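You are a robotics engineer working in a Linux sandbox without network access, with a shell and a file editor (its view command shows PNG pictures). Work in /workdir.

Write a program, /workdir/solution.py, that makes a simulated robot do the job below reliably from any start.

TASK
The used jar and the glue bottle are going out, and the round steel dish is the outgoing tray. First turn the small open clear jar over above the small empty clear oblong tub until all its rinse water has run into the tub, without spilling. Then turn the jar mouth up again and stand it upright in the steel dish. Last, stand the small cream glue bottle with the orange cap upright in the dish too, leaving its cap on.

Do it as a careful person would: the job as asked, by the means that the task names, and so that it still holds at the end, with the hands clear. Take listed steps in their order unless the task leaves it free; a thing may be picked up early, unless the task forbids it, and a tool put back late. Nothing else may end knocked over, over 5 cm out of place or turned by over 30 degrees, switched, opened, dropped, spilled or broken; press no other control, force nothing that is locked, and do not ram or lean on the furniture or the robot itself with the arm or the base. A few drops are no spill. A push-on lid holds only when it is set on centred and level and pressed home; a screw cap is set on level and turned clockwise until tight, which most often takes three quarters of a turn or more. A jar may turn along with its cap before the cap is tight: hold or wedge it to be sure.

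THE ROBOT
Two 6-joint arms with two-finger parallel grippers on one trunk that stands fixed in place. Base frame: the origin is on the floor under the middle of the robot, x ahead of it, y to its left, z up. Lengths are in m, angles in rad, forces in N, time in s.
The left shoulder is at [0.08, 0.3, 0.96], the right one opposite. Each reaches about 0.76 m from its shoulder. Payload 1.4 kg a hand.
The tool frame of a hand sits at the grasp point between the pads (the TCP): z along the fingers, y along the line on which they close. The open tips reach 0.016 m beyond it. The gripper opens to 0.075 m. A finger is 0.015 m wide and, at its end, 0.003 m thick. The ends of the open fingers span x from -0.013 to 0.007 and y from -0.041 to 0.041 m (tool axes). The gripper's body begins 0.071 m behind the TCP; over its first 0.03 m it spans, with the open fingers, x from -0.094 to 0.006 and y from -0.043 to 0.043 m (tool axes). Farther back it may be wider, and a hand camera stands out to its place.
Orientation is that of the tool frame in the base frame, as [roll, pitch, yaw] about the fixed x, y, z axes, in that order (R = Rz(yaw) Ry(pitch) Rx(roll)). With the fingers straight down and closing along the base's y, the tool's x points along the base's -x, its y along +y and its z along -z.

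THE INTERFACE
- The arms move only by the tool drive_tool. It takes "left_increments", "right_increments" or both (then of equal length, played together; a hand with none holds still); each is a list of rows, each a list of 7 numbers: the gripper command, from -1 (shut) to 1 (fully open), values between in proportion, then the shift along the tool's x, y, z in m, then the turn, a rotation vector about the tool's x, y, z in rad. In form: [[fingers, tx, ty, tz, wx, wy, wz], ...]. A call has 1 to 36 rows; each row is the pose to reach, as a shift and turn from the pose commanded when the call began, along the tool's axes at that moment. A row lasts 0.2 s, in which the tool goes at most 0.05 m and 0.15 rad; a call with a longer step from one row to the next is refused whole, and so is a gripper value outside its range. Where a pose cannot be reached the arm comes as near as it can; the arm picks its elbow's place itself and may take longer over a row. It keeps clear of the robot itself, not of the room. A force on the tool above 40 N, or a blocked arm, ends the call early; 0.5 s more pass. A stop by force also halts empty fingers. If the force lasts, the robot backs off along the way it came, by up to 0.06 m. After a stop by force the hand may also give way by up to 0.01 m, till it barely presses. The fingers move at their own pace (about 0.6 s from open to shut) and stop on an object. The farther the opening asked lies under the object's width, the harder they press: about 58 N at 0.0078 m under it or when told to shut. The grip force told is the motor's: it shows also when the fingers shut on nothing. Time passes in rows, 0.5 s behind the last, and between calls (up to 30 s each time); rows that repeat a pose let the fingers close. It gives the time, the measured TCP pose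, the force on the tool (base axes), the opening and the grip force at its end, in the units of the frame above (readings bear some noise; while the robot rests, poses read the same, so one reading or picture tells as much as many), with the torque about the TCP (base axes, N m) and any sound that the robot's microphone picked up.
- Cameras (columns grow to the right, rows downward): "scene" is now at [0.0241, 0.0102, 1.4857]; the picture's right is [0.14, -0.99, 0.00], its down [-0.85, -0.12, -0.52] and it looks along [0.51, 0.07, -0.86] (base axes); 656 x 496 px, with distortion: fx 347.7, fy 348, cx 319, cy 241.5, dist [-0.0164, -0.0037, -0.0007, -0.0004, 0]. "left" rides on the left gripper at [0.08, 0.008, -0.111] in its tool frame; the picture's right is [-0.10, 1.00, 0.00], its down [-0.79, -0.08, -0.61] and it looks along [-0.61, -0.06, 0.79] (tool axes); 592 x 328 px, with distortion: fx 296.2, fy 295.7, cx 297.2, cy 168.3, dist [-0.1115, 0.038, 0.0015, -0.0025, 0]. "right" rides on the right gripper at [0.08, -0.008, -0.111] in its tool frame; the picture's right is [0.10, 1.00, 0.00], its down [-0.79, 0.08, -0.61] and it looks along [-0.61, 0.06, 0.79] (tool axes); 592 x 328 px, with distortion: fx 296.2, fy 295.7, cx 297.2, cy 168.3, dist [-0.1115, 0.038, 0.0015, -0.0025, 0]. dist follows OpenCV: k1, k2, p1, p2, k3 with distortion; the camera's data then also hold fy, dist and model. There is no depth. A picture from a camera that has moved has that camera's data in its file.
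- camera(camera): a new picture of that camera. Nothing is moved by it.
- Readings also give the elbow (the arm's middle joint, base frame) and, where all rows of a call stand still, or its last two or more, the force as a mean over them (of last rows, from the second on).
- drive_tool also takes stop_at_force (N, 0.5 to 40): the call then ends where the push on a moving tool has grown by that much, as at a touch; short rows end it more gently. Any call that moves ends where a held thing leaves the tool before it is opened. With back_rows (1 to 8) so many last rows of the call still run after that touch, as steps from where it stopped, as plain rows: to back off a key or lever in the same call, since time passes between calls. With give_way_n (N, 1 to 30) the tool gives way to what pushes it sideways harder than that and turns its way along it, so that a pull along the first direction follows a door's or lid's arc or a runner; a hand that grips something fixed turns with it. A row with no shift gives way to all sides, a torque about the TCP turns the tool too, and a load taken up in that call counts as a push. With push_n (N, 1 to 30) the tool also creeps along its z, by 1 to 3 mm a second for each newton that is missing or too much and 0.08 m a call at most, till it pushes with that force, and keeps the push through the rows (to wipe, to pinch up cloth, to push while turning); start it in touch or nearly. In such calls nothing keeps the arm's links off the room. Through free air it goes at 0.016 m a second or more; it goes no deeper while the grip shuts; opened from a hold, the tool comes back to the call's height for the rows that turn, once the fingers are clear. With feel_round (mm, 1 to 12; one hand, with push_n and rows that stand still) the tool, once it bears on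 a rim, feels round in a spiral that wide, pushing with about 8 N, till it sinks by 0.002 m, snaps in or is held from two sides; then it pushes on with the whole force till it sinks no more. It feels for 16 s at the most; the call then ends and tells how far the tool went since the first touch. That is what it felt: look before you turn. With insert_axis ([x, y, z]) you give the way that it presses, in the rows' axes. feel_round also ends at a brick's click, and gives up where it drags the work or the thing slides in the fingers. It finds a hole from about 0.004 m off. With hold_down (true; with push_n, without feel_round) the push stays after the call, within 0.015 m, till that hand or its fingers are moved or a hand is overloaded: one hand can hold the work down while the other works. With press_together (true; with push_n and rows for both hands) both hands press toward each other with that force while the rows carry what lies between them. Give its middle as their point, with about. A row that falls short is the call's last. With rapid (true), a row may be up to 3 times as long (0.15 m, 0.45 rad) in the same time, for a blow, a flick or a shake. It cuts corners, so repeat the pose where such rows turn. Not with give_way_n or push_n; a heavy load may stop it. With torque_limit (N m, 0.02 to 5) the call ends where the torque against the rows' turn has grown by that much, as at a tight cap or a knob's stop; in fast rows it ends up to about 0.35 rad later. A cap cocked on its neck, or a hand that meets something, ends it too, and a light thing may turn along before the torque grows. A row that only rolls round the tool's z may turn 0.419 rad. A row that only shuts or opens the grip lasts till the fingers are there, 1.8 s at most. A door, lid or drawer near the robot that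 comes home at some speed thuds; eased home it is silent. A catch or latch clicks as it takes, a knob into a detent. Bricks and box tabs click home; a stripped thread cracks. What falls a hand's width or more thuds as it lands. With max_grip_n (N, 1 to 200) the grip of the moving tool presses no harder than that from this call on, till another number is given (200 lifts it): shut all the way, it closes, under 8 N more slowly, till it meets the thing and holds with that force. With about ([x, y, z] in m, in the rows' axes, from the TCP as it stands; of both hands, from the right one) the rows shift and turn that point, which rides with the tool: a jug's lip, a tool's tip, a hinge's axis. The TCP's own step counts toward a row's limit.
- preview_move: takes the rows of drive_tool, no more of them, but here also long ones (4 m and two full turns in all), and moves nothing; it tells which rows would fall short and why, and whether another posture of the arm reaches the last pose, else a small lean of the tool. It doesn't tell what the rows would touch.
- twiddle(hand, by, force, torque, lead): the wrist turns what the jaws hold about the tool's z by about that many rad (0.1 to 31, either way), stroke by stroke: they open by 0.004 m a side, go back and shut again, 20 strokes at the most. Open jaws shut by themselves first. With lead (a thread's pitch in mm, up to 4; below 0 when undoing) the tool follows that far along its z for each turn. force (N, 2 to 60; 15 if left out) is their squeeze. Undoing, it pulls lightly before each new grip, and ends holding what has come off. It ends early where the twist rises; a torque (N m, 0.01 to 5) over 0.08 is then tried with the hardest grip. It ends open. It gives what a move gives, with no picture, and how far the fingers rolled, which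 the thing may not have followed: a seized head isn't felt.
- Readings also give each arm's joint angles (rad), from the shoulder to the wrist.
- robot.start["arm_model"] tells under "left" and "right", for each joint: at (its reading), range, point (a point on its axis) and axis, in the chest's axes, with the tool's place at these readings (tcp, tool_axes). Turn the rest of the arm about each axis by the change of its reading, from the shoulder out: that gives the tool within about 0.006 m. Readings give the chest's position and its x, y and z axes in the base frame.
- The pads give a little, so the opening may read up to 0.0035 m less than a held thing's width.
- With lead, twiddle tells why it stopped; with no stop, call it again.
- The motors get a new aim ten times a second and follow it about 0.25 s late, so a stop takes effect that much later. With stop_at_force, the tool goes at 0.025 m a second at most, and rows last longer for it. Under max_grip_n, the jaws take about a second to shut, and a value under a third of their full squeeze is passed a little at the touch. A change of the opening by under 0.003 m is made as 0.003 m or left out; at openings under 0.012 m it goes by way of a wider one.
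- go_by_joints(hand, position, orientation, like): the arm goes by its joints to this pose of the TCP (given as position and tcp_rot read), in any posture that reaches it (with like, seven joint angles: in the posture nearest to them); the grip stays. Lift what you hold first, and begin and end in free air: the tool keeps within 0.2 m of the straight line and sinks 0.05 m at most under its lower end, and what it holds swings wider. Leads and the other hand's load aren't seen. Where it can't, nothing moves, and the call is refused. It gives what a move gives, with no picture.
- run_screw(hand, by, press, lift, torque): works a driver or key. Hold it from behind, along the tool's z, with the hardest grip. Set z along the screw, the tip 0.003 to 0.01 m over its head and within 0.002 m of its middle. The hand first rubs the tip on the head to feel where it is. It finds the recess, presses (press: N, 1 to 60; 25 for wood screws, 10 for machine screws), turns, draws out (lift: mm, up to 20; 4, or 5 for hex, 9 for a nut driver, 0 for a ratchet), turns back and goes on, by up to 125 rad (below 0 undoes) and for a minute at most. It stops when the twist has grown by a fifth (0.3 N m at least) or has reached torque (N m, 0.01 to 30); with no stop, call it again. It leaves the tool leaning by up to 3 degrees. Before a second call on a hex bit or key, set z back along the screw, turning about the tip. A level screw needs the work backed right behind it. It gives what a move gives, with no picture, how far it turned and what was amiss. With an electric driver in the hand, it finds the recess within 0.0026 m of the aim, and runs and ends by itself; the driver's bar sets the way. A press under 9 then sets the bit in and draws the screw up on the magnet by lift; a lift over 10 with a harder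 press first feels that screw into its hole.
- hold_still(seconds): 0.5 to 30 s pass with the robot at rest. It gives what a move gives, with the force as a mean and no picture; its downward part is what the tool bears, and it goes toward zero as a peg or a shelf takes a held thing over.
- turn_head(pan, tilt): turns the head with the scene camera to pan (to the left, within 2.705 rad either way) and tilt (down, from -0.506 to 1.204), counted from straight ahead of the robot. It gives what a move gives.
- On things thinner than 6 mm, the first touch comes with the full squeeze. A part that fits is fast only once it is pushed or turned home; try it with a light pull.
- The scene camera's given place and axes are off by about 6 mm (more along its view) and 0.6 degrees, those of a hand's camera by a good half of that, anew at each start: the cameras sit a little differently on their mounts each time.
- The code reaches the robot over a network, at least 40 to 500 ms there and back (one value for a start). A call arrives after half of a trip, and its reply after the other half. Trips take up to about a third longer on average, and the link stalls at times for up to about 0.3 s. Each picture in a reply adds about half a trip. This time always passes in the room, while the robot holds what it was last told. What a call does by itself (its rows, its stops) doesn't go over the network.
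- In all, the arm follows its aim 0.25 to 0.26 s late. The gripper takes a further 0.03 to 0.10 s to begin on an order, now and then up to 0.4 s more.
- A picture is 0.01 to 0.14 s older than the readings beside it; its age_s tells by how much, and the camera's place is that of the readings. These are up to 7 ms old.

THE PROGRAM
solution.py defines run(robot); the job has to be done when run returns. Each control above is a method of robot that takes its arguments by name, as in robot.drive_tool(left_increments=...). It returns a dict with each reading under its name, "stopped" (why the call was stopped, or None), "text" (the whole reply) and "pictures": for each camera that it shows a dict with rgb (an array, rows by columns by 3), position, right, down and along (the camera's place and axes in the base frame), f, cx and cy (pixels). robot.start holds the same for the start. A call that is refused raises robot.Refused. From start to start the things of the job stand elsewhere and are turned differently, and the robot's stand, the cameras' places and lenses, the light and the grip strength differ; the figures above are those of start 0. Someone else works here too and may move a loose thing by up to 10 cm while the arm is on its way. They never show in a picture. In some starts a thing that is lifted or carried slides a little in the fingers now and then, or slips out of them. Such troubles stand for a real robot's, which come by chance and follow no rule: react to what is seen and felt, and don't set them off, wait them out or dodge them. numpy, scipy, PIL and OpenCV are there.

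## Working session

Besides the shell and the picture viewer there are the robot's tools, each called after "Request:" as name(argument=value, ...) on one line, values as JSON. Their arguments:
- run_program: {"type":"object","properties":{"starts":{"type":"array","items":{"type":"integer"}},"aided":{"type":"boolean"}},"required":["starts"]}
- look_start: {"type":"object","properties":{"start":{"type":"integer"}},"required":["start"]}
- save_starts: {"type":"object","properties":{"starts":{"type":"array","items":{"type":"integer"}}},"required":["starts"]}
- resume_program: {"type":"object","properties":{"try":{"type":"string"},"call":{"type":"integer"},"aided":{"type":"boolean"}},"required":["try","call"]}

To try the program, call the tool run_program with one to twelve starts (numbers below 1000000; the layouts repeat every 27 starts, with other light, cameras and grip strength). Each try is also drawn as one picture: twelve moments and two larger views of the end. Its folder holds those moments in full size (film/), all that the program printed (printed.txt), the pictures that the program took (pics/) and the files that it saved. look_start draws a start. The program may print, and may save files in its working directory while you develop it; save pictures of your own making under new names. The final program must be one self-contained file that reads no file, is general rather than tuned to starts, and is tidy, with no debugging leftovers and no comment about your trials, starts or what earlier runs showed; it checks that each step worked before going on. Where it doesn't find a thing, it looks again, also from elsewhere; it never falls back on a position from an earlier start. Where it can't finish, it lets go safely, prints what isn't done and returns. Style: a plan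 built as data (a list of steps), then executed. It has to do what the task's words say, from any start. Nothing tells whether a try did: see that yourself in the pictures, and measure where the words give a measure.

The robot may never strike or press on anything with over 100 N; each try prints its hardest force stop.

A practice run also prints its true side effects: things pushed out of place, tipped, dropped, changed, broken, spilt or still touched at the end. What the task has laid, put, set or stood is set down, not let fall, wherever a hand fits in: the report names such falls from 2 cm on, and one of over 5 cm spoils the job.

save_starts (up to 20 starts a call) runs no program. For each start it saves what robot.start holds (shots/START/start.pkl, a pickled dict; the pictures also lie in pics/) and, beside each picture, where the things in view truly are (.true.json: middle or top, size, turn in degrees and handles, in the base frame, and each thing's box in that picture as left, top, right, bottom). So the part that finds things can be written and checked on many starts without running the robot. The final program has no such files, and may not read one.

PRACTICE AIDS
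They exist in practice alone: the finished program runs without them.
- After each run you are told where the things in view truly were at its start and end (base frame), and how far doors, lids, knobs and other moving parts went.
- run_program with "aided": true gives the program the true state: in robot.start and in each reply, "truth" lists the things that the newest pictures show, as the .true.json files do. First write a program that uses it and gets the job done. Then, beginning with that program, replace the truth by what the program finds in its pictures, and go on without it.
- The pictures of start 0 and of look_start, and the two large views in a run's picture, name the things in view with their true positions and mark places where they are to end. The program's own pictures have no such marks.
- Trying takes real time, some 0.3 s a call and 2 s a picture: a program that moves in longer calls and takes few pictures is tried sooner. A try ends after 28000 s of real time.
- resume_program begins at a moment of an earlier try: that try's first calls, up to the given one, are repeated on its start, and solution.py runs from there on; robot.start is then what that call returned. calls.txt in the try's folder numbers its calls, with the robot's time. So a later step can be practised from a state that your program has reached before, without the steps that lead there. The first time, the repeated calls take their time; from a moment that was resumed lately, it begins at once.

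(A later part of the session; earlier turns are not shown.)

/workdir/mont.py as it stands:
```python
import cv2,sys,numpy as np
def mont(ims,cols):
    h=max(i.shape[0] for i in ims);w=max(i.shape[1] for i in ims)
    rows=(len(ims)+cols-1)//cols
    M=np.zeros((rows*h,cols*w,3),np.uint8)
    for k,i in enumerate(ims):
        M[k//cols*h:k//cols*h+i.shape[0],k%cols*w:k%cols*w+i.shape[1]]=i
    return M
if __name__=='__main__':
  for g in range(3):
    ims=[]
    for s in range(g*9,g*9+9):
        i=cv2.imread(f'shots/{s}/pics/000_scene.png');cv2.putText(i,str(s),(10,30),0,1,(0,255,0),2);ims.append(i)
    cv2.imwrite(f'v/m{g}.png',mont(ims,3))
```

View /workdir/v/jar.png

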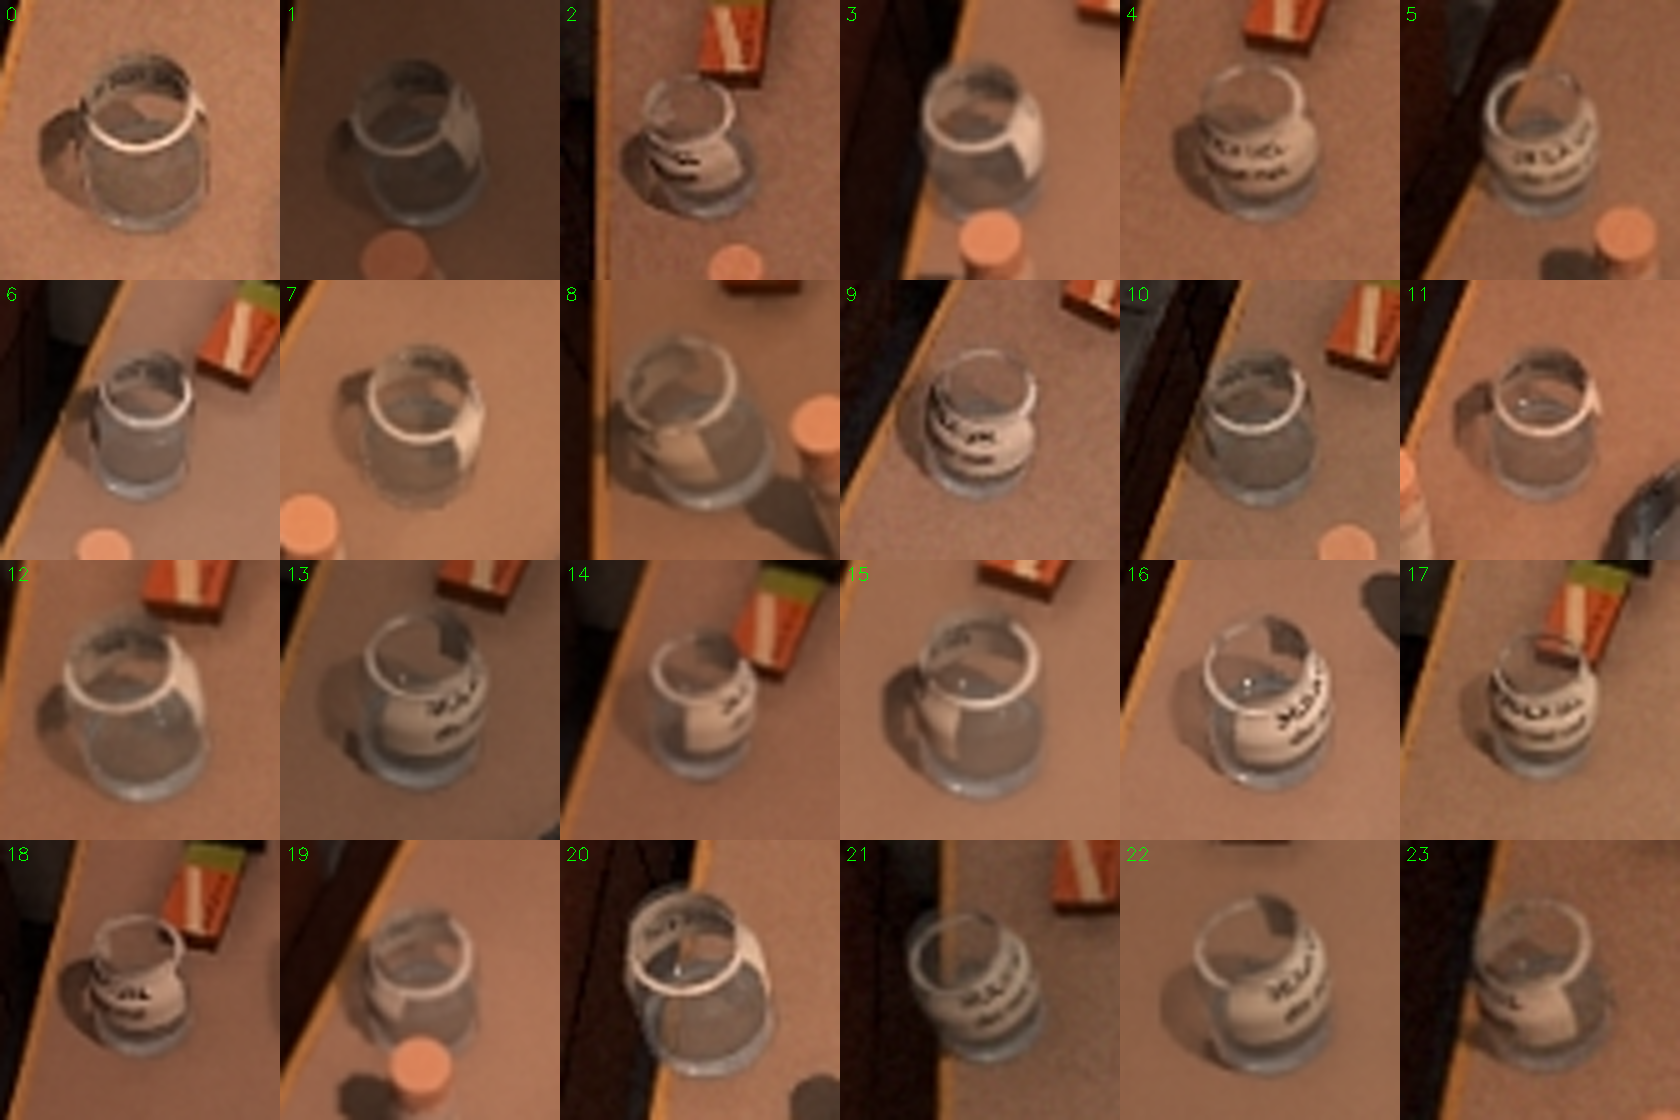

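View /workdir/v/tub.png

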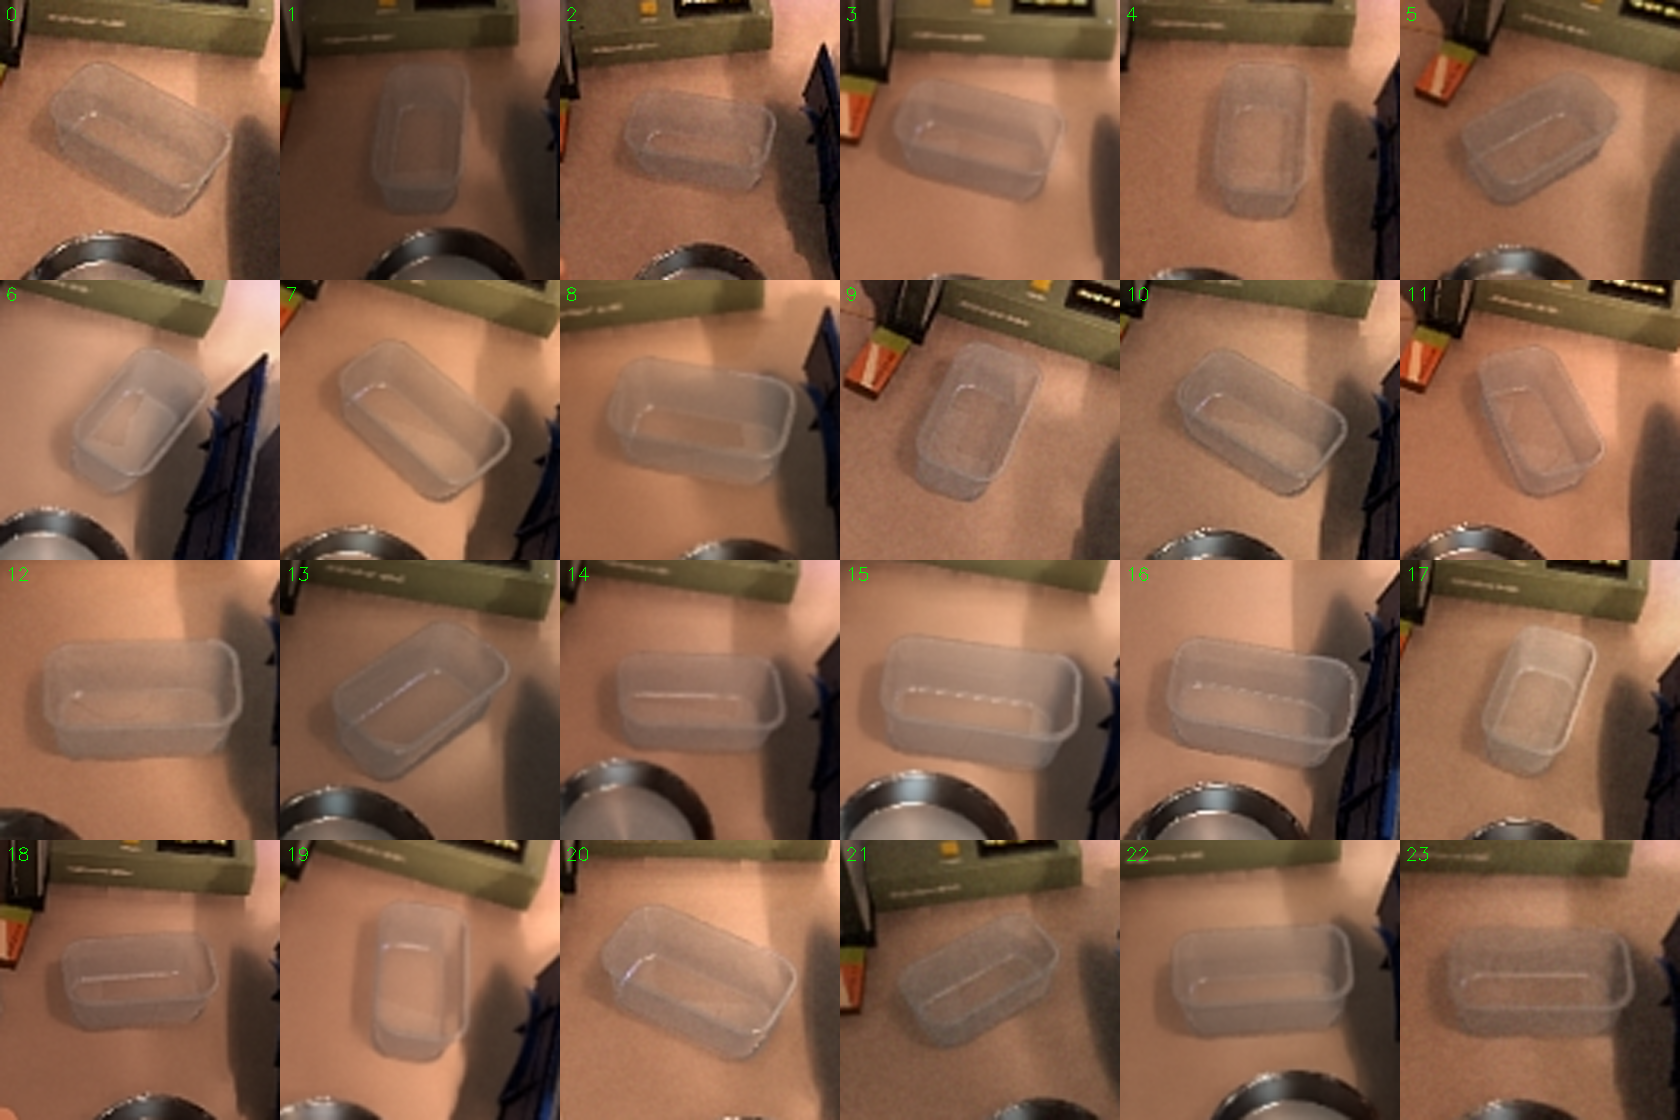

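```bash
cd /workdir; cat > kin.py <<'E'
import numpy as np, math
from scipy.spatial.transform import Rotation as Rot
def rotv(v):
    v=np.asarray(v,float);a=np.linalg.norm(v)
    if a<1e-12: return np.eye(3)
    k=v/a;K=np.array([[0,-k[2],k[1]],[k[2],0,-k[0]],[-k[1],k[0],0]])
    return np.eye(3)+math.sin(a)*K+(1-math.cos(a))*K@K
def logr(R): return Rot.from_matrix(R).as_rotvec()
class Arm:
    def __init__(s,start,side='left'):
        m=start['arm_model'][side];ix=[i for i in range(7) if m['range'][i][0]<m['range'][i][1]]
        s.ix=ix;c=np.array(start['chest position'])
        s.at=np.array(m['at'])[ix];s.lo,s.hi=np.array(m['range'])[ix].T
        s.pt=np.array(m['point'])[ix]+c;s.ax=np.array(m['axis'])[ix];s.ax/=np.linalg.norm(s.ax,axis=1)[:,None]
        s.tcp=np.array(m['tcp'])+c;s.R0=Rot.from_matrix(np.array(m['tool_axes']).T).as_matrix()
    def fk(s,q,full=False):
        R=np.eye(3);t=np.zeros(3);P=[];A=[]
        for i in range(6):
            p=R@s.pt[i]+t;a=R@s.ax[i];P.append(p);A.append(a)
            Q=rotv(a*(q[i]-s.at[i]));R=Q@R;t=Q@(t-p)+p
        if full: return R@s.tcp+t,R@s.R0,np.array(P),np.array(A)
        return R@s.tcp+t,R@s.R0
    def ik(s,p,R,q,it=60,margin=0.0):
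        q=np.array(q,float)
        for _ in range(it):
            p1,R1,P,A=s.fk(q,True)
            e=np.r_[p-p1,0.2*logr(R@R1.T)]
            if np.linalg.norm(e)<1e-4:break
            J=np.vstack([np.cross(A,p1-P).T,0.2*A.T])
            d=np.linalg.solve(J.T@J+1e-4*np.eye(6),J.T@e);d*=min(1,0.4/np.abs(d).max())
            q=np.clip(q+d,s.lo+margin,s.hi-margin)
        return q,np.linalg.norm(e)
def side_R(az,pitch,up=False):
    z=np.array([math.cos(az)*math.cos(pitch),math.sin(az)*math.cos(pitch),-math.sin(pitch)])
    y=np.array([-math.sin(az),math.cos(az),0])*(-1 if up else 1)
    return np.column_stack([np.cross(y,z),y,z])
E
cat > k1.py <<'E'
from kin import *
import pickle
st=pickle.load(open('shots/0/start.pkl','rb'));a=Arm(st)
np.set_printoptions(precision=2,suppress=True,linewidth=200)
print(a.fk(a.at)[1], side_R(0,math.pi/2))
for name,p in [('jar near',(0.38,0.17,0.79)),('jar',(0.5,0.17,0.79)),('jar far',(0.59,0.14,0.79)),('dish',(0.34,-0.07,0.81)),('dish',(0.48,-0.03,0.81))]:
  print(name,p)
  for up in (False,True):
    for pitch in (15,30,45,60):
        o=''
        for az in range(-135,31,15):
            best=None
            for q0 in ([0,0.5,1.6,1.0,1.57,0],[0,.3,2,0,.6,1.5],[0,.3,2,0,2.5,-1.5],[0,.3,2,0,.6,-1.5],[0,.3,2,0,2.5,1.5],[0,1,1.5,-1,1.5,0]):
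                q,e=a.ik(np.array(p),side_R(math.radians(az),math.radians(pitch),up),q0)
                if e<1e-3: best=q;break
            o+=f'{az:5d}:'+(f'{math.degrees(best[5]):4.0f}' if best is not None else '   -')
        print('up' if up else 'dn',pitch,o)
E
python3 k1.py
```

```text
[[-1.    0.01 -0.  ]
 [ 0.01  1.   -0.01]
 [ 0.   -0.01 -1.  ]] [[-1. -0.  0.]
 [ 0.  1.  0.]
 [-0.  0. -1.]]
jar near (0.38, 0.17, 0.79)
dn 15  -135:   - -120:   - -105:   -  -90:-103  -75: -50  -60: -24  -45:   -  -30:   -  -15:   -    0:   -   15:  23   30:  48
dn 30  -135:   - -120:   - -105:-115  -90: -87  -75: -58  -60: -35  -45: -19  -30:  -6  -15:   6    0:  18   15:  34   30:  57
dn 45  -135:   - -120:   - -105:-100  -90: -79  -75: -58  -60: -39  -45: -22  -30:  -7  -15:   7    0:  21   15:  38   30:  57
dn 60  -135:   - -120:-107 -105: -90  -90: -73  -75: -56  -60: -39  -45: -23  -30:  -8  -15:   7    0:  22   15:  38   30:  55
up 15  -135:   - -120:   - -105:  34  -90:  63  -75: 117  -60:   -  -45:   -  -30:   -  -15:   -    0:   -   15:   -   30:   -
up 30  -135:   - -120:  39 -105:  54  -90:  77  -75: 107  -60:   -  -45:   -  -30:   -  -15:   -    0:   -   15:   -   30:-109
up 45  -135:  38 -120:  51 -105:  66  -90:  85  -75: 107  -60:   -  -45:   -  -30:   -  -15:   -    0:   -   15:   -   30:-108
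up 60  -135:  47 -120:  60 -105:  75  -90:  92  -75: 110  -60:   -  -45:   -  -30:   -  -15:   -    0:   -   15:   -   30:-111
jar (0.5, 0.17, 0.79)
dn 15  -135:   - -120:   - -105:   -  -90:-100  -75: -48  -60: -24  -45: -13  -30:  -5  -15:   1    0:   7   15:  14   30:  27
dn 30  -135:   - -120:   - -105:-116  -90: -88  -75: -59  -60: -37  -45: -21  -30:  -9  -15:   1    0:  12   15:  24   30:  41
dn 45  -135:   - -120:   - -105:-103  -90: -82  -75: -61  -60: -42  -45: -26  -30: -12  -15:   1    0:  15   15:  29   30:  46
dn 60  -135:   - -120:-112 -105: -95  -90: -77  -75: -60  -60: -44  -45: -28  -30: -13  -15:   1    0:  16   15:  31   30:  47
up 15  -135:   - -120:   - -105:   -  -90:  70  -75:   -  -60:   -  -45:   -  -30:   -  -15:   -    0:   -   15:   -   30:   -
up 30  -135:   - -120:   - -105:  56  -90:  81  -75: 111  -60:   -  -45:   -  -30:   -  -15:   -    0:   -   15:   -   30:   -
up 45  -135:   - -120:   - -105:  67  -90:  87  -75: 108  -60:   -  -45:   -  -30:   -  -15:   -    0:   -   15:   -   30:   -
up 60  -135:   - -120:  59 -105:  75  -90:  91  -75: 109  -60:   -  -45:   -  -30:   -  -15:   -    0:   -   15:   -   30:   -
jar far (0.59, 0.14, 0.79)
dn 15  -135:   - -120:   - -105:   -  -90: -86  -75: -41  -60: -21  -45: -11  -30:  -5  -15:   1    0:   6   15:  13   30:  24
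dn 30  -135:   - -120:   - -105:   -  -90: -82  -75: -54  -60: -34  -45: -20  -30:  -9  -15:   1    0:  11   15:  23   30:  38
dn 45  -135:   - -120:   - -105:   -  -90: -79  -75: -58  -60: -40  -45: -25  -30: -11  -15:   2    0:  14   15:  28   30:  44
dn 60  -135:   - -120:   - -105:   -  -90:   -  -75: -59  -60: -42  -45: -27  -30: -13  -15:   2    0:  16   15:  31   30:  46
up 15  -135:   - -120:   - -105:   -  -90:   -  -75:   -  -60:   -  -45:   -  -30:   -  -15:   -    0:   -   15:   -   30:   -
up 30  -135:   - -120:   - -105:   -  -90:  89  -75: 118  -60:   -  -45:   -  -30:   -  -15:   -    0:   -   15:   -   30:   -
up 45  -135:   - -120:   - -105:   -  -90:  92  -75: 113  -60:   -  -45:   -  -30:   -  -15:   -    0:   -   15:   -   30:   -
up 60  -135:   - -120:   - -105:   -  -90:  95  -75: 113  -60:   -  -45:   -  -30:   -  -15:   -    0:   -   15:   -   30:   -
dish (0.34, -0.07, 0.81)
dn 15  -135:   - -120: -74 -105: -35  -90: -18  -75:  -9  -60:  -3  -45:   3  -30:  10  -15:  19    0:  36   15:  77   30:   -
dn 30  -135:-104 -120: -75 -105: -48  -90: -29  -75: -16  -60:  -5  -45:   5  -30:  16  -15:  30    0:  49   15:  76   30: 106
dn 45  -135: -94 -120: -73 -105: -53  -90: -35  -75: -20  -60:  -6  -45:   7  -30:  21  -15:  36    0:  53   15:  74   30:  95
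dn 60  -135: -87 -120: -70 -105: -53  -90: -37  -75: -21  -60:  -7  -45:   8  -30:  22  -15:  38    0:  54   15:  71   30:  88
up 15  -135:   - -120:  94 -105:   -  -90:   -  -75:   -  -60:   -  -45:   -  -30:   -  -15:   -    0:   -   15: -91   30:   -
up 30  -135:  66 -120:  94 -105:   -  -90:   -  -75:   -  -60:   -  -45:   -  -30:   -  -15:   -    0:   -   15: -92   30: -65
up 45  -135:  75 -120:  96 -105: 118  -90:   -  -75:   -  -60:   -  -45:   -  -30:   -  -15:   -    0:-117   15: -95   30: -74
up 60  -135:  82 -120:  99 -105: 117  -90:   -  -75:   -  -60:   -  -45:   -  -30:   -  -15:   -    0:-116   15: -98   30: -81
dish (0.48, -0.03, 0.81)
dn 15  -135:   - -120:   - -105: -64  -90: -31  -75: -17  -60:  -8  -45:  -2  -30:   3  -15:   9    0:  18   15:  33   30:  69
dn 30  -135:   - -120:   - -105: -70  -90: -45  -75: -28  -60: -15  -45:  -4  -30:   5  -15:  16    0:  29   15:  47   30:  73
dn 45  -135:   - -120: -92 -105: -70  -90: -51  -75: -34  -60: -19  -45:  -6  -30:   7  -15:  20    0:  35   15:  52   30:  72
dn 60  -135:   - -120: -86 -105: -69  -90: -52  -75: -36  -60: -21  -45:  -6  -30:   8  -15:  22    0:  37   15:  53   30:  70
up 15  -135:   - -120:   - -105: 107  -90:   -  -75:   -  -60:   -  -45:   -  -30:   -  -15:   -    0:   -   15:   -   30:-102
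up 30  -135:   - -120:   - -105: 100  -90:   -  -75:   -  -60:   -  -45:   -  -30:   -  -15:   -    0:   -   15:   -   30: -98
up 45  -135:   - -120:   - -105: 100  -90:   -  -75:   -  -60:   -  -45:   -  -30:   -  -15:   -    0:   -   15:   -   30: -98
up 60  -135:   - -120:  84 -105: 102  -90:   -  -75:   -  -60:   -  -45:   -  -30:   -  -15:   -    0:   -   15:-118   30:-100
```

```bash
cd /workdir; cat > drv.py <<'E'
import pickle
def pose_of(r,side='left'):
    return np.array(r[side+'_position']),Rot.from_euler('xyz',r[side+'_tcp_rot']).as_matrix()
class Drv:
    def __init__(s,robot):
        s.r=robot;s.last=robot.start;s.p,s.R=pose_of(robot.start);s.g=1.0;s.arm=Arm(robot.start);s.n=0
    def q(s): return np.array(s.last['left_joint angles'])[s.arm.ix]
    def path(s,poses,g=None,**kw):
        if g is not None:s.g=g
        for i in range(0,len(poses),36):
            ch=poses[i:i+36]
            rows=[[float(s.g),*map(float,s.R.T@(p-s.p)),*map(float,logr(s.R.T@R))] for p,R in ch]
            s.last=s.r.drive_tool(left_increments=rows,**kw)
            s.p,s.R=ch[-1]
            pm,Rm=pose_of(s.last)
            print('t',s.last['time'],'cmd',s.p.round(4),'err',((pm-s.p)*1000).round(1),np.degrees(logr(Rm@s.R.T)).round(1),'q',s.q().round(2),'F',s.last['left_ft_force'],'w',s.last['left_grip_width'],s.last['left_grasp_force'],s.last['stopped'],list(s.last.get('pictures',{})))
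            if s.last['stopped']:
                print(s.last['text']);break
        return s.last
    def goto(s,p,R=None,v=0.025,w=0.1,g=None,**kw):
        p=np.array(p,float);R=s.R if R is None else R
        rv=logr(s.R.T@R);n=max(1,math.ceil(max(np.linalg.norm(p-s.p)/v,np.linalg.norm(rv)/w)))
        return s.path([(s.p+(p-s.p)*k/n,s.R@rotv(rv*k/n)) for k in range(1,n+1)],g,**kw)
    def pic(s,cam,tag=''):
        r=s.r.camera(camera=cam);s.n+=1
        pickle.dump(dict(r),open(f'p{s.n:03d}_{cam}{tag}.pkl','wb'))
        return r
E
cat > probe1.py <<'E'
def run(robot):
    np.set_printoptions(suppress=True,linewidth=200)
    d=Drv(robot)
    print(list(robot.start))
    r=robot.turn_head(pan=0.9,tilt=0.7);print(r['text'],list(r),list(r.get('pictures',{})))
    d.pic('scene')
    r=robot.turn_head(pan=0.15,tilt=0.95)
    d.goto([0.40,0.28,1.0]);print(d.last['text'])
    d.goto([0.42,0.15,1.1],side_R(-0.5,0.5))
    d.pic('scene');d.pic('left')
    R=side_R(-0.9,0.1)
    d.goto([0.42,0.05,1.2],R)
    d.pic('scene')
    d.goto([0.42,0.05,1.2],R@rotv([0,0,1.5]))
    d.pic('scene');d.pic('left')
    d.goto([0.42,0.05,1.2],R@rotv([0,0,-1.5]))
    d.pic('scene')
    d.goto([0.42,0.05,1.2],R)
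    d.goto([0.38,0.15,1.0],side_R(-0.3,1.2))
    d.pic('left')
    d.goto([0.44,0.14,0.88],side_R(-0.3,1.2))
    d.pic('left')
    d.goto(d.p,g=-1);d.pic('left')
    r=robot.preview_move(left_increments=[[1,0,0,0.5,0,0,0]]);print(r['text'],list(r))
E
cat kin.py drv.py probe1.py > solution.py
```

```text
(no output)
```

Request:
run_program(starts=[0], aided=true)

```text
start 0: the program ran to its end; ended at 31 s after 22 calls; force stops 0; side effects: none; picture: runs/003_start0/film.png
truly, at the start (base frame, m): silica gel jar middle [0.499, 0.134, 0.784], turned 115.0 degrees; dry box middle [0.67, -0.032, 0.77], turned -119.0 degrees; nut dish top [0.483, -0.026, 0.754], turned 17.0 degrees; small glue bottle middle [0.403, 0.206, 0.795], turned -143.0 degrees; glue bottle cap middle [0.403, 0.206, 0.842], turned -143.0 degrees; grey note card middle [0.483, -0.288, 0.842], its own corners [[0.418, -0.267, 0.745], [0.542, -0.257, 0.744], [0.547, -0.303, 0.939], [0.423, -0.313, 0.94]], 27% lying open; duct tape roll middle [0.5, -0.328, 0.824], turned 0.0 degrees; parts leaflet middle [0.543, -0.253, 0.849], its own corners [[0.411, -0.235, 0.744], [0.611, -0.343, 0.744], [0.614, -0.344, 0.954], [0.411, -0.225, 0.954]], 5% lying open; bubble mailer middle [0.543, -0.208, 0.894], its own corners [[0.444, -0.215, 0.744], [0.642, -0.215, 0.744], [0.642, -0.215, 1.044], [0.444, -0.215, 1.044]], 3% lying open; clear tool box middle [0.548, -0.282, 0.805], turned -90.0 degrees; near blue lid flap middle [0.552, -0.413, 0.841], turned to 222.0 degrees (shut 0.0, open 222.0); rear blue lid flap middle [0.544, -0.175, 0.83], turned to 258.0 degrees (shut 0.0, open 258.0); white gauge strip middle [0.518, -0.447, 0.741], its own corners [[0.482, -0.475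, 0.74], [0.563, -0.439, 0.74], [0.554, -0.419, 0.74], [0.473, -0.455, 0.74]], 100% lying open; steel parts dish middle [0.483, -0.026, 0.761], turned 17.0 degrees; fuse case middle [0.655, -0.294, 0.774], turned -90.0 degrees; nozzle pack middle [0.728, 0.128, 0.749], turned -8.0 degrees
truly, at the end (base frame, m): silica gel jar middle [0.499, 0.134, 0.784], turned 115.0 degrees; dry box middle [0.67, -0.032, 0.77], turned -119.0 degrees; nut dish top [0.483, -0.026, 0.754], turned 17.0 degrees; small glue bottle middle [0.403, 0.206, 0.795], turned -143.0 degrees; glue bottle cap middle [0.403, 0.206, 0.842], turned -143.0 degrees; grey note card middle [0.483, -0.288, 0.842], its own corners [[0.418, -0.267, 0.745], [0.542, -0.257, 0.744], [0.547, -0.303, 0.939], [0.423, -0.313, 0.94]], 27% lying open; duct tape roll middle [0.5, -0.328, 0.824], turned 0.0 degrees; steel parts dish middle [0.483, -0.026, 0.761], turned 17.0 degrees; parts leaflet middle [0.543, -0.253, 0.849], its own corners [[0.411, -0.235, 0.744], [0.611, -0.343, 0.744], [0.614, -0.344, 0.954], [0.411, -0.225, 0.954]], 5% lying open; bubble mailer middle [0.543, -0.208, 0.894], its own corners [[0.444, -0.215, 0.744], [0.642, -0.215, 0.744], [0.642, -0.215, 1.044], [0.444, -0.215, 1.044]], 3% lying open; clear tool box middle [0.548, -0.282, 0.805], turned -90.0 degrees; near blue lid flap middle [0.552, -0.413, 0.841], turned to 222.0 degrees (shut 0.0, open 222.0); rear blue lid flap middle [0.544, -0.175, 0.83], turned to 258.0 degrees (shut 0.0, open 258.0); white gauge strip middle [0.518, -0.447, 0.741], its own corners [[0.482, -0.475, 0.74], [0.563, -0.439, 0.74], [0.554, -0.419, 0.74], [0.473, -0.455, 0.74]], 100% lying open; nozzle pack middle [0.728, 0.128, 0.749], turned -8.0 degrees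; rail oil can middle [0.682, -0.292, 0.859], turned 0.0 degrees
truly, parts that move: near blue lid flap turns from 0 (shut) to 222 (open) degrees: 222 at the start, 222 to 222 on the way, 222 at the end; rear blue lid flap turns from 0 (shut) to 258 (open) degrees: 258 at the start, 258 to 258 on the way, 258 at the end; big laptop escape key slides from 0 (shut) to 2 (open) mm: -0 at the start, -0 to -0 on the way, -0 at the end; big laptop s key slides from 0 (shut) to 2 (open) mm: -0 at the start, -0 to -0 on the way, -0 at the end
rot', 'right_ft_force', 'right_wrist_torque', 'right_grip_width', 'right_grasp_force', 'right_joint angles', 'right_elbow', 'chest position', 'chest axes', 'head pan, tilt', 'truth', 'pictures'] []
t 4.8 cmd [0.4  0.28 1.  ] err [-1.2  1.4 -0.6] [-0.   0.  -0.2] q [0.04 0.45 1.2  1.5  1.56 0.04] F [-7.4, 1.0, -3.7] w 0.075 0.1 None []
time: 4.8
left_position: [0.3988, 0.2814, 0.9994]
left_tcp_rot: [-3.133, -0.002, 3.129]
left_ft_force: [-7.4, 1.0, -3.7]
left_wrist_torque: [-0.02, -0.06, -0.01]
left_grip_width: 0.075
left_grasp_force: 0.1
left_joint angles: [0.045, 0.45, 0.0, 1.196, 1.499, 1.562, 0.035]
left_elbow: [0.1951, 0.2942, 1.1979]
right_position: [0.3068, -0.2999, 0.8845]
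right_tcp_rot: [-3.137, 0.005, -3.133]
right_ft_force: [0.4, -1.0, 0.8]
right_wrist_torque: [0.0, 0.02, -0.03]
right_grip_width: 0.075
right_grasp_force: 0.0
right_joint angles: [0.005, 0.138, 0.0, 2.065, 0.932, 1.576, -0.003]
right_elbow: [0.1159, -0.3, 1.2208]
left joints allow a turn about the tool's z of: [2.094, -2.094]
chest position: [-0.0001, 0.0, 0.9601]
chest axes: [[1.0, 0.0, 0.0], [0.0, 1.0, 0.0], [0.0, 0.0, 1.0]]
head pan, tilt: [0.15, 0.951]
t 7.7 cmd [0.42 0.15 1.1 ] err [ 0.5  0.6 -1. ] [0.1 0.4 0.2] q [ 0.35 -0.26  1.91  0.43  1.44 -0.07] F [3.7, -1.8, 3.5] w 0.075 0.0 None []
t 9.7 cmd [0.42 0.05 1.2 ] err [-1.8  2.3 -4.4] [0.6 0.5 0.6] q [ 0.45 -0.21  1.83  0.08  1.13 -0.05] F [-4.1, 3.4, -4.5] w 0.075 0.1 None []
t 13.6 cmd [0.42 0.05 1.2 ] err [ 1.5 -1.  -2. ] [0.2 0.6 0.1] q [ 0.59 -0.29  2.04 -0.06  1.26 -1.53] F [2.6, -0.4, 2.4] w 0.075 0.1 None []
t 20.3 cmd [0.42 0.05 1.2 ] err [-1.9 -1.1  1.7] [ 0.4 -0.4 -0.1] q [ 0.31 -0.15  1.92 -0.08  0.99  1.42] F [-2.0, -0.1, -0.8] w 0.075 0.1 None []
t 24.0 cmd [0.42 0.05 1.2 ] err [ 1.9 -0.8 -2.1] [-0.1  0.6  0. ] q [ 0.44 -0.19  1.81  0.07  1.12 -0.04] F [2.1, -0.6, 0.7] w 0.075 0.1 None []
t 27.1 cmd [0.38 0.15 1.  ] err [-2.3 -0.9 -0.5] [-0.1  0.1 -0.6] q [0.45 0.13 1.61 1.03 1.62 0.13] F [-5.2, 2.4, -3.1] w 0.075 0.0 None []
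t 29.0 cmd [0.44 0.14 0.88] err [ 1.2 -0.9  6.4] [ 0.1 -0.6  0.2] q [0.41 0.41 1.71 0.64 1.62 0.1 ] F [-3.3, -0.3, 1.6] w 0.075 0.1 None []
t 30.7 cmd [0.44 0.14 0.88] err [ 0.4 -0.4  3.8] [ 0.  -0.6 -0. ] q [0.4  0.41 1.72 0.63 1.61 0.1 ] F [-0.7, -1.0, 0.7] w 0.0 43.0 None []
left hand would fall short: row 1 (row 1: the arm is stretched; short by 0.126 m and 0.0 rad; no clear posture reaches the last pose from here) ['stopped', 'text', 'left hand would fall short', 'truth', 'pictures']
```

```bash
cd /workdir; ls runs/003_start0 runs/003_start0/*/; cat runs/003_start0/calls.txt | head -30; head -c 1500 runs/003_start0/printed.txt
```

```text
runs/003_start0:
calls.txt
film
film.png
p001_scene.pkl
p002_scene.pkl
p003_left.pkl
p004_scene.pkl
p005_scene.pkl
p006_left.pkl
p007_scene.pkl
p008_left.pkl
p009_left.pkl
p010_left.pkl
pics
printed.txt
solution.py

runs/003_start0/film/:
00_0s.png
01_2s.png
02_8s.png
03_8s.png
04_8s.png
05_10s.png
06_14s.png
07_20s.png
08_20s.png
09_20s.png
10_27s.png
11_31s.png

runs/003_start0/pics/:
000_left.json
000_left.png
000_right.json
000_right.png
000_scene.json
000_scene.png
002_scene.json
002_scene.png
007_scene.json
007_scene.png
008_left.json
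008_left.png
010_scene.json
010_scene.png
012_scene.json
012_scene.png
013_left.json
013_left.png
016_scene.json
016_scene.png
020_left.json
020_left.png
022_left.json
022_left.png
024_left.json
024_left.png
1 1.6 s turn_head
2 1.6 s camera
3 3.2 s turn_head
4 4.8 s drive_tool
5 7.7 s drive_tool
6 7.8 s camera
7 7.9 s camera
8 9.7 s drive_tool
9 9.8 s camera
10 13.6 s drive_tool
11 13.6 s camera
12 13.7 s camera
13 20.3 s drive_tool
14 20.4 s camera
15 24.0 s drive_tool
16 27.1 s drive_tool
17 27.2 s camera
18 29.0 s drive_tool
19 29.1 s camera
20 30.7 s drive_tool
21 30.7 s camera
22 30.8 s preview_move
['stopped', 'text', 'time', 'left_position', 'left_tcp_rot', 'left_ft_force', 'left_wrist_torque', 'left_grip_width', 'left_grasp_force', 'left_joint angles', 'left_elbow', 'right_position', 'right_tcp_rot', 'right_ft_force', 'right_wrist_torque', 'right_grip_width', 'right_grasp_force', 'right_joint angles', 'right_elbow', 'chest position', 'chest axes', 'head pan, tilt', 'truth', 'pictures', 'arm_model']
time: 1.6
left_position: [0.3969, 0.2972, 0.885]
left_tcp_rot: [-3.133, -0.002, 3.131]
left_ft_force: [-1.2, 0.5, 0.6]
left_wrist_torque: [0.02, -0.02, -0.01]
left_grip_width: 0.075
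left_grasp_force: 0.1
left_joint angles: [0.005, 0.468, 0.0, 1.627, 1.049, 1.562, -0.005]
left_elbow: [0.199, 0.2988, 1.1959]
right_position: [0.3068, -0.2999, 0.8845]
right_tcp_rot: [-3.137, 0.005, -3.133]
right_ft_force: [-0.1, 0.4, -0.2]
right_wrist_torque: [0.0, 0.0, -0.01]
right_grip_width: 0.075
right_grasp_force: 0.1
right_joint angles: [0.005, 0.138, 0.0, 2.065, 0.932, 1.576, -0.003]
right_elbow: [0.1159, -0.3, 1.2208]
chest position: [-0.0001, 0.0, 0.9601]
chest axes: [[1.0, 0.0, 0.0], [0.0, 1.0, 0.0], [0.0, 0.0, 1.0]]
head pan, tilt: [0.901, 0.702] ['stopped', 'text', 'time', 'left_position', 'left_tcp_rot', 'left_ft_force', 'left_wrist_torque', 'left_grip_width', 'left_grasp_force', 'left_joint angles', 'left_elbow', 'right_position', 'right_tcp_rot', 'right_ft_force', 'right_wrist_torque', 'right_grip_width', 'right_grasp_force', 'right_joint angles', 'right_elbow', 'chest position',
```

View /workdir/runs/003_start0/film.png

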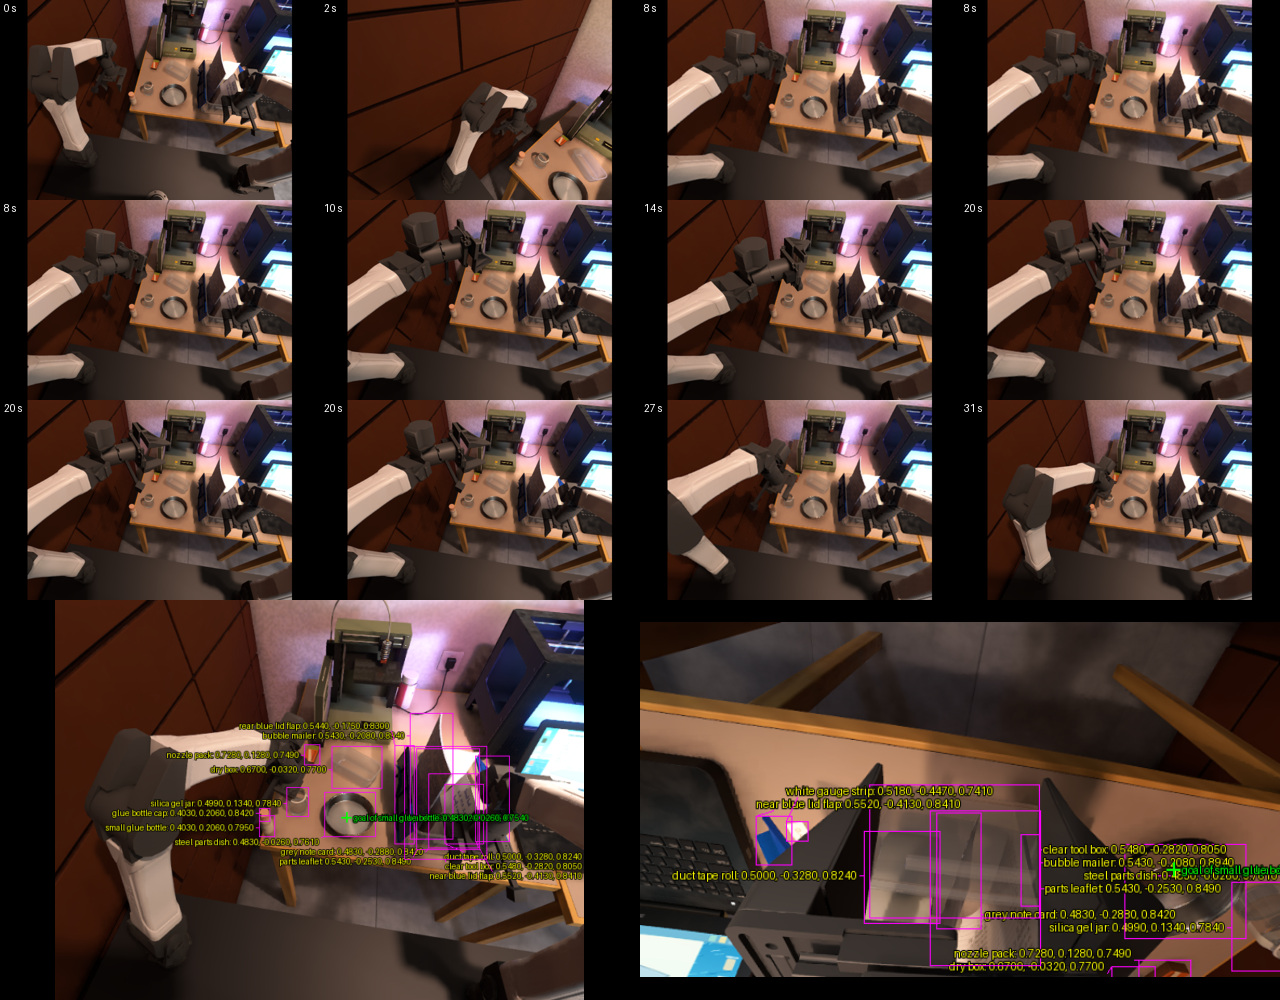

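```bash
cd /workdir; python3 -c "
import cv2
from mont import mont
P='runs/003_start0/pics/'
ims=[cv2.resize(cv2.convertScaleAbs(cv2.imread(P+f)[20:260,130:420],alpha=1.8),None,fx=2.3,fy=2.3,interpolation=cv2.INTER_CUBIC) for f in ['010_scene.png','012_scene.png','016_scene.png']]
cv2.imwrite('v/a.png',mont(ims,3))
ims=[cv2.resize(cv2.imread(P+f),None,fx=1.5,fy=1.5,interpolation=cv2.INTER_CUBIC) for f in ['008_left.png','020_left.png','022_left.png','024_left.png']]
cv2.imwrite('v/b.png',mont(ims,2))
"
```

```text
(no output)
```

View /workdir/v/a.png

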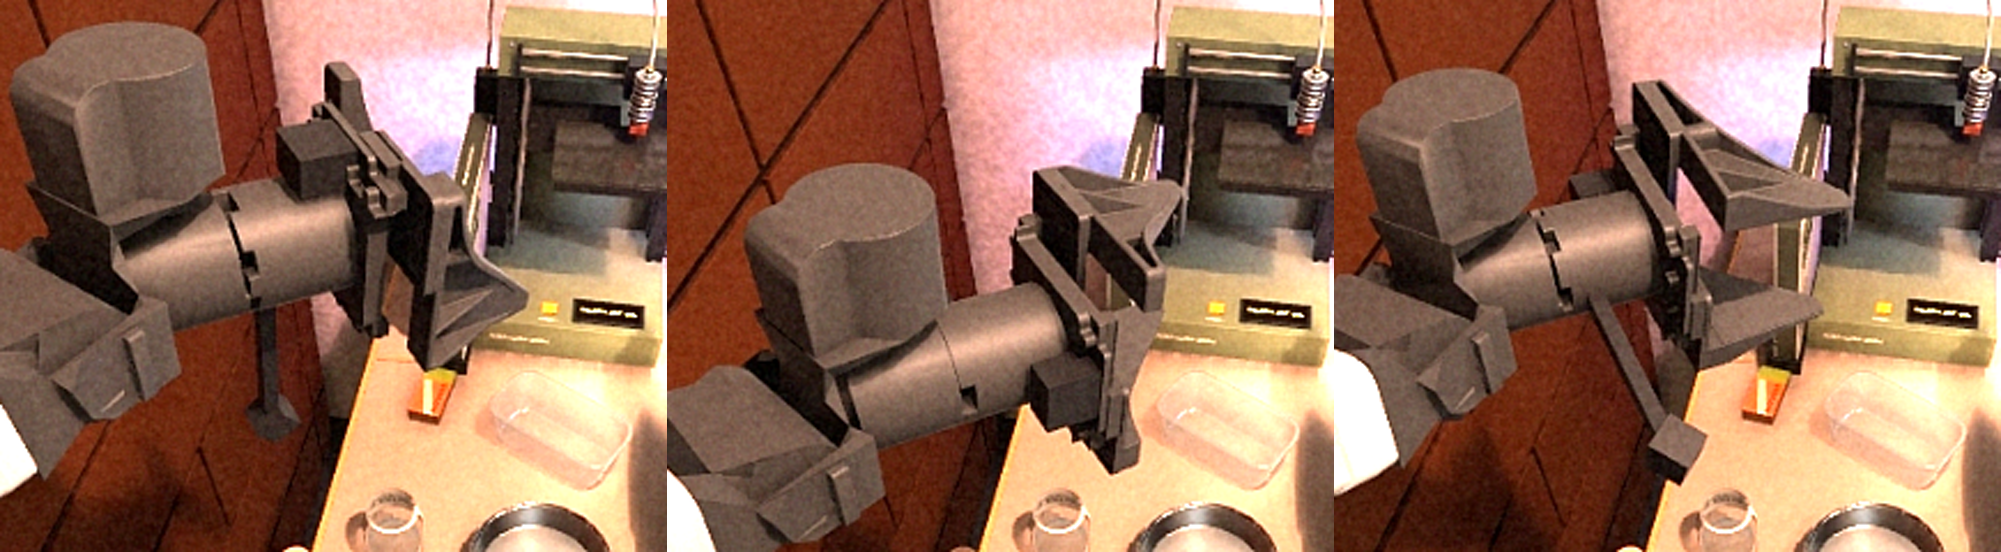

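View /workdir/v/b.png

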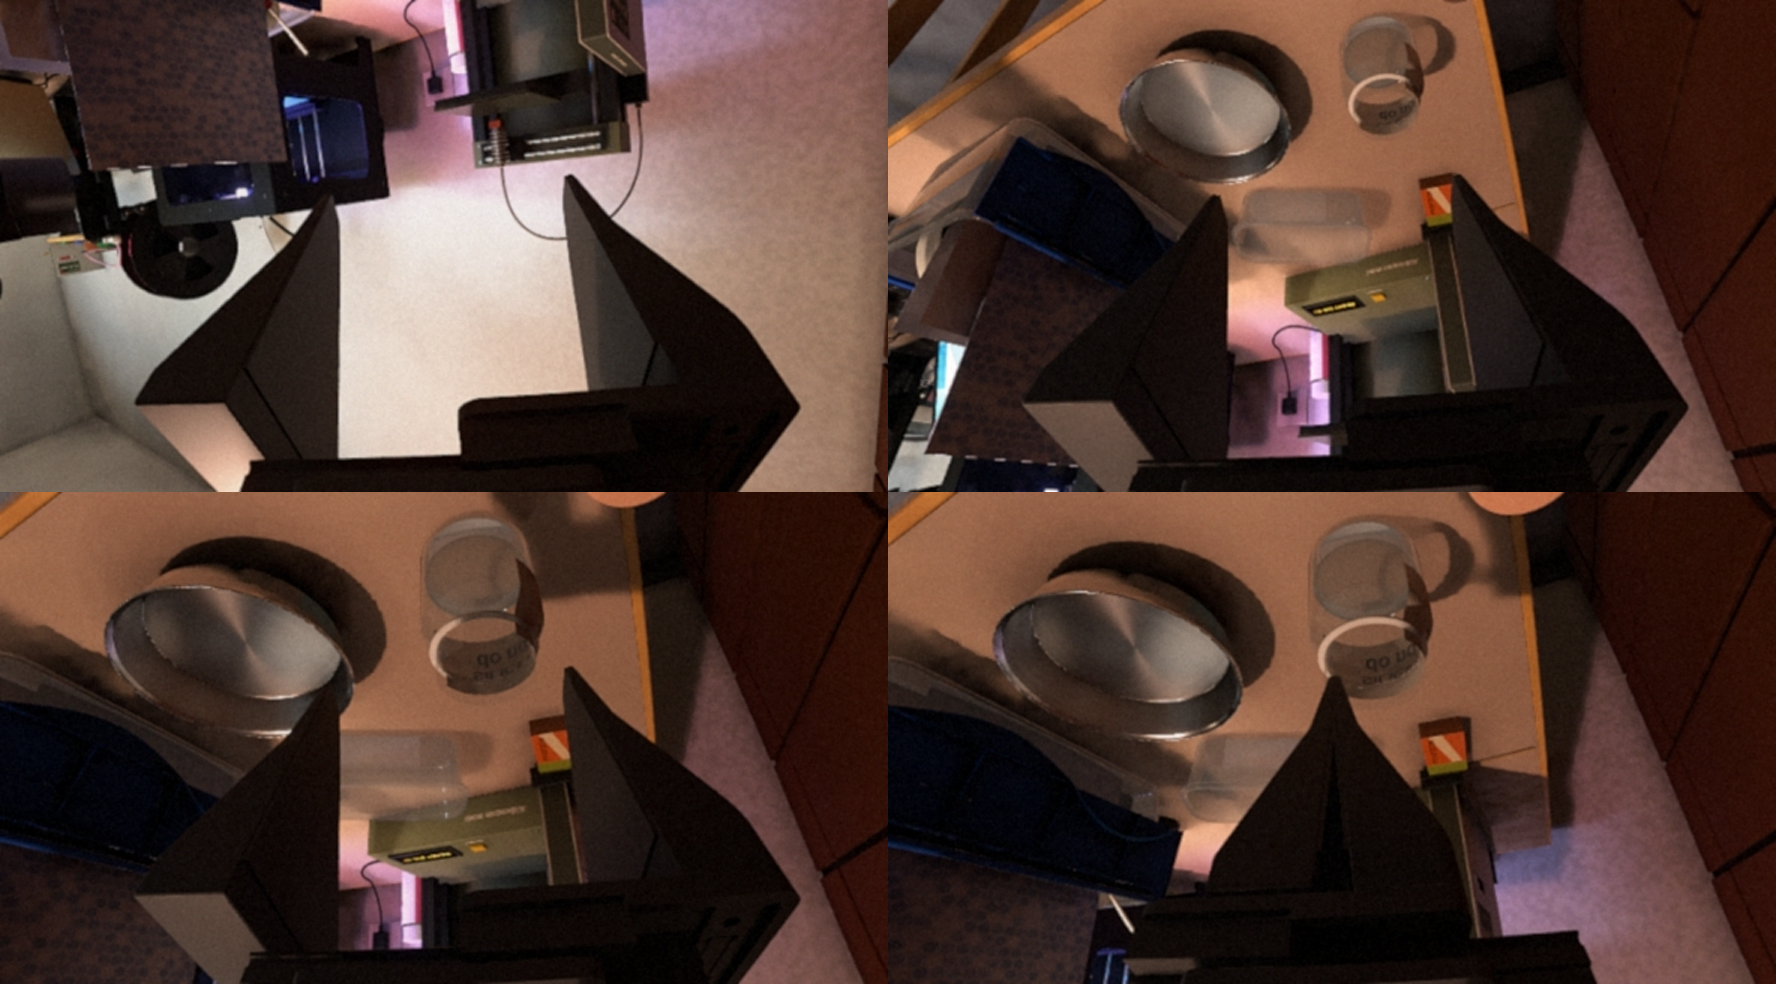

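```bash
cd /workdir; cat > cam.py <<'E'
import cv2,numpy as np
class Cam:
    def __init__(s,pic):
        s.img=pic['rgb'];s.p=np.array(pic['position'],float)
        M=np.column_stack([pic['right'],pic['down'],pic['along']]);U,_,V=np.linalg.svd(M);s.R=U@V
        s.f=np.array([pic['f'],pic.get('fy',pic['f'])]);s.c=np.array([pic['cx'],pic['cy']]);s.d=np.array(pic.get('dist',np.zeros(5)),float)
    def proj(s,P):
        X=(np.asarray(P,float)-s.p)@s.R;z=np.maximum(X[...,2],1e-3);x=X[...,0]/z;y=X[...,1]/z
        r=np.minimum(x*x+y*y,2.5);k1,k2,p1,p2,k3=s.d;k=1+r*(k1+r*(k2+r*k3))
        return np.stack([x*k+2*p1*x*y+p2*(r+2*x*x),y*k+p1*(r+2*y*y)+2*p2*x*y],-1)*s.f+s.c
    def ray(s,uv):
        K=np.array([[s.f[0],0,s.c[0]],[0,s.f[1],s.c[1]],[0,0,1]]);uv=np.asarray(uv,float)
        n=cv2.undistortPointsIter(uv.reshape(-1,1,2),K,s.d,None,None,(3,30,1e-9)).reshape(uv.shape)
        return np.concatenate([n,np.ones(n.shape[:-1]+(1,))],-1)@s.R.T
    def onz(s,uv,z):
        r=s.ray(uv);return s.p+r*((z-s.p[2])/r[...,2:])
def circ(c,r,z,n=60):
    a=np.linspace(0,2*np.pi,n,endpoint=False);return np.c_[c[0]+r*np.cos(a),c[1]+r*np.sin(a),np.full(n,z)]
def show(cam,curves,box=None,sc=3,gain=1.5,dots=True):
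    im=cv2.cvtColor(cam.img,cv2.COLOR_RGB2BGR);box=box or (0,0,im.shape[1],im.shape[0])
    im=cv2.resize(cv2.convertScaleAbs(im[box[1]:box[3],box[0]:box[2]],alpha=gain),None,fx=sc,fy=sc,interpolation=cv2.INTER_CUBIC)
    for c in curves:
        for u in (cam.proj(c)-box[:2]+.5)*sc-.5:
            if np.abs(u).max()<1e4: cv2.circle(im,tuple(np.round(u).astype(int).tolist()),1,(0,255,0),-1)
    return im
E
python3 -c "
from cam import *;import pickle
from mont import mont
r=pickle.load(open('runs/003_start0/p009_left.pkl','rb'));c=Cam(r['pictures']['left'])
print([(t['name'],t.get('box')) for t in r['truth']] if isinstance(r['truth'],list) else r['truth'])
cv=[circ((.499,.134),.032,.74),circ((.499,.134),.027,.828),circ((.483,-.026),.074,.782),circ((.483,-.026),.06,.754)]
cv2.imwrite('v/a.png',show(c,cv,(50,0,450,190),4.5,1.8))
"
```

```text
[('silica gel jar', None), ('dry box', None), ('nut dish', None), ('small glue bottle', None), ('glue bottle cap', None), ('grey note card', None), ('duct tape roll', None), ('steel parts dish', None), ('parts leaflet', None), ('bubble mailer', None), ('clear tool box', None), ('near blue lid flap', None), ('rear blue lid flap', None), ('white gauge strip', None), ('nozzle pack', None), ('wooden spreader', None)]
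```

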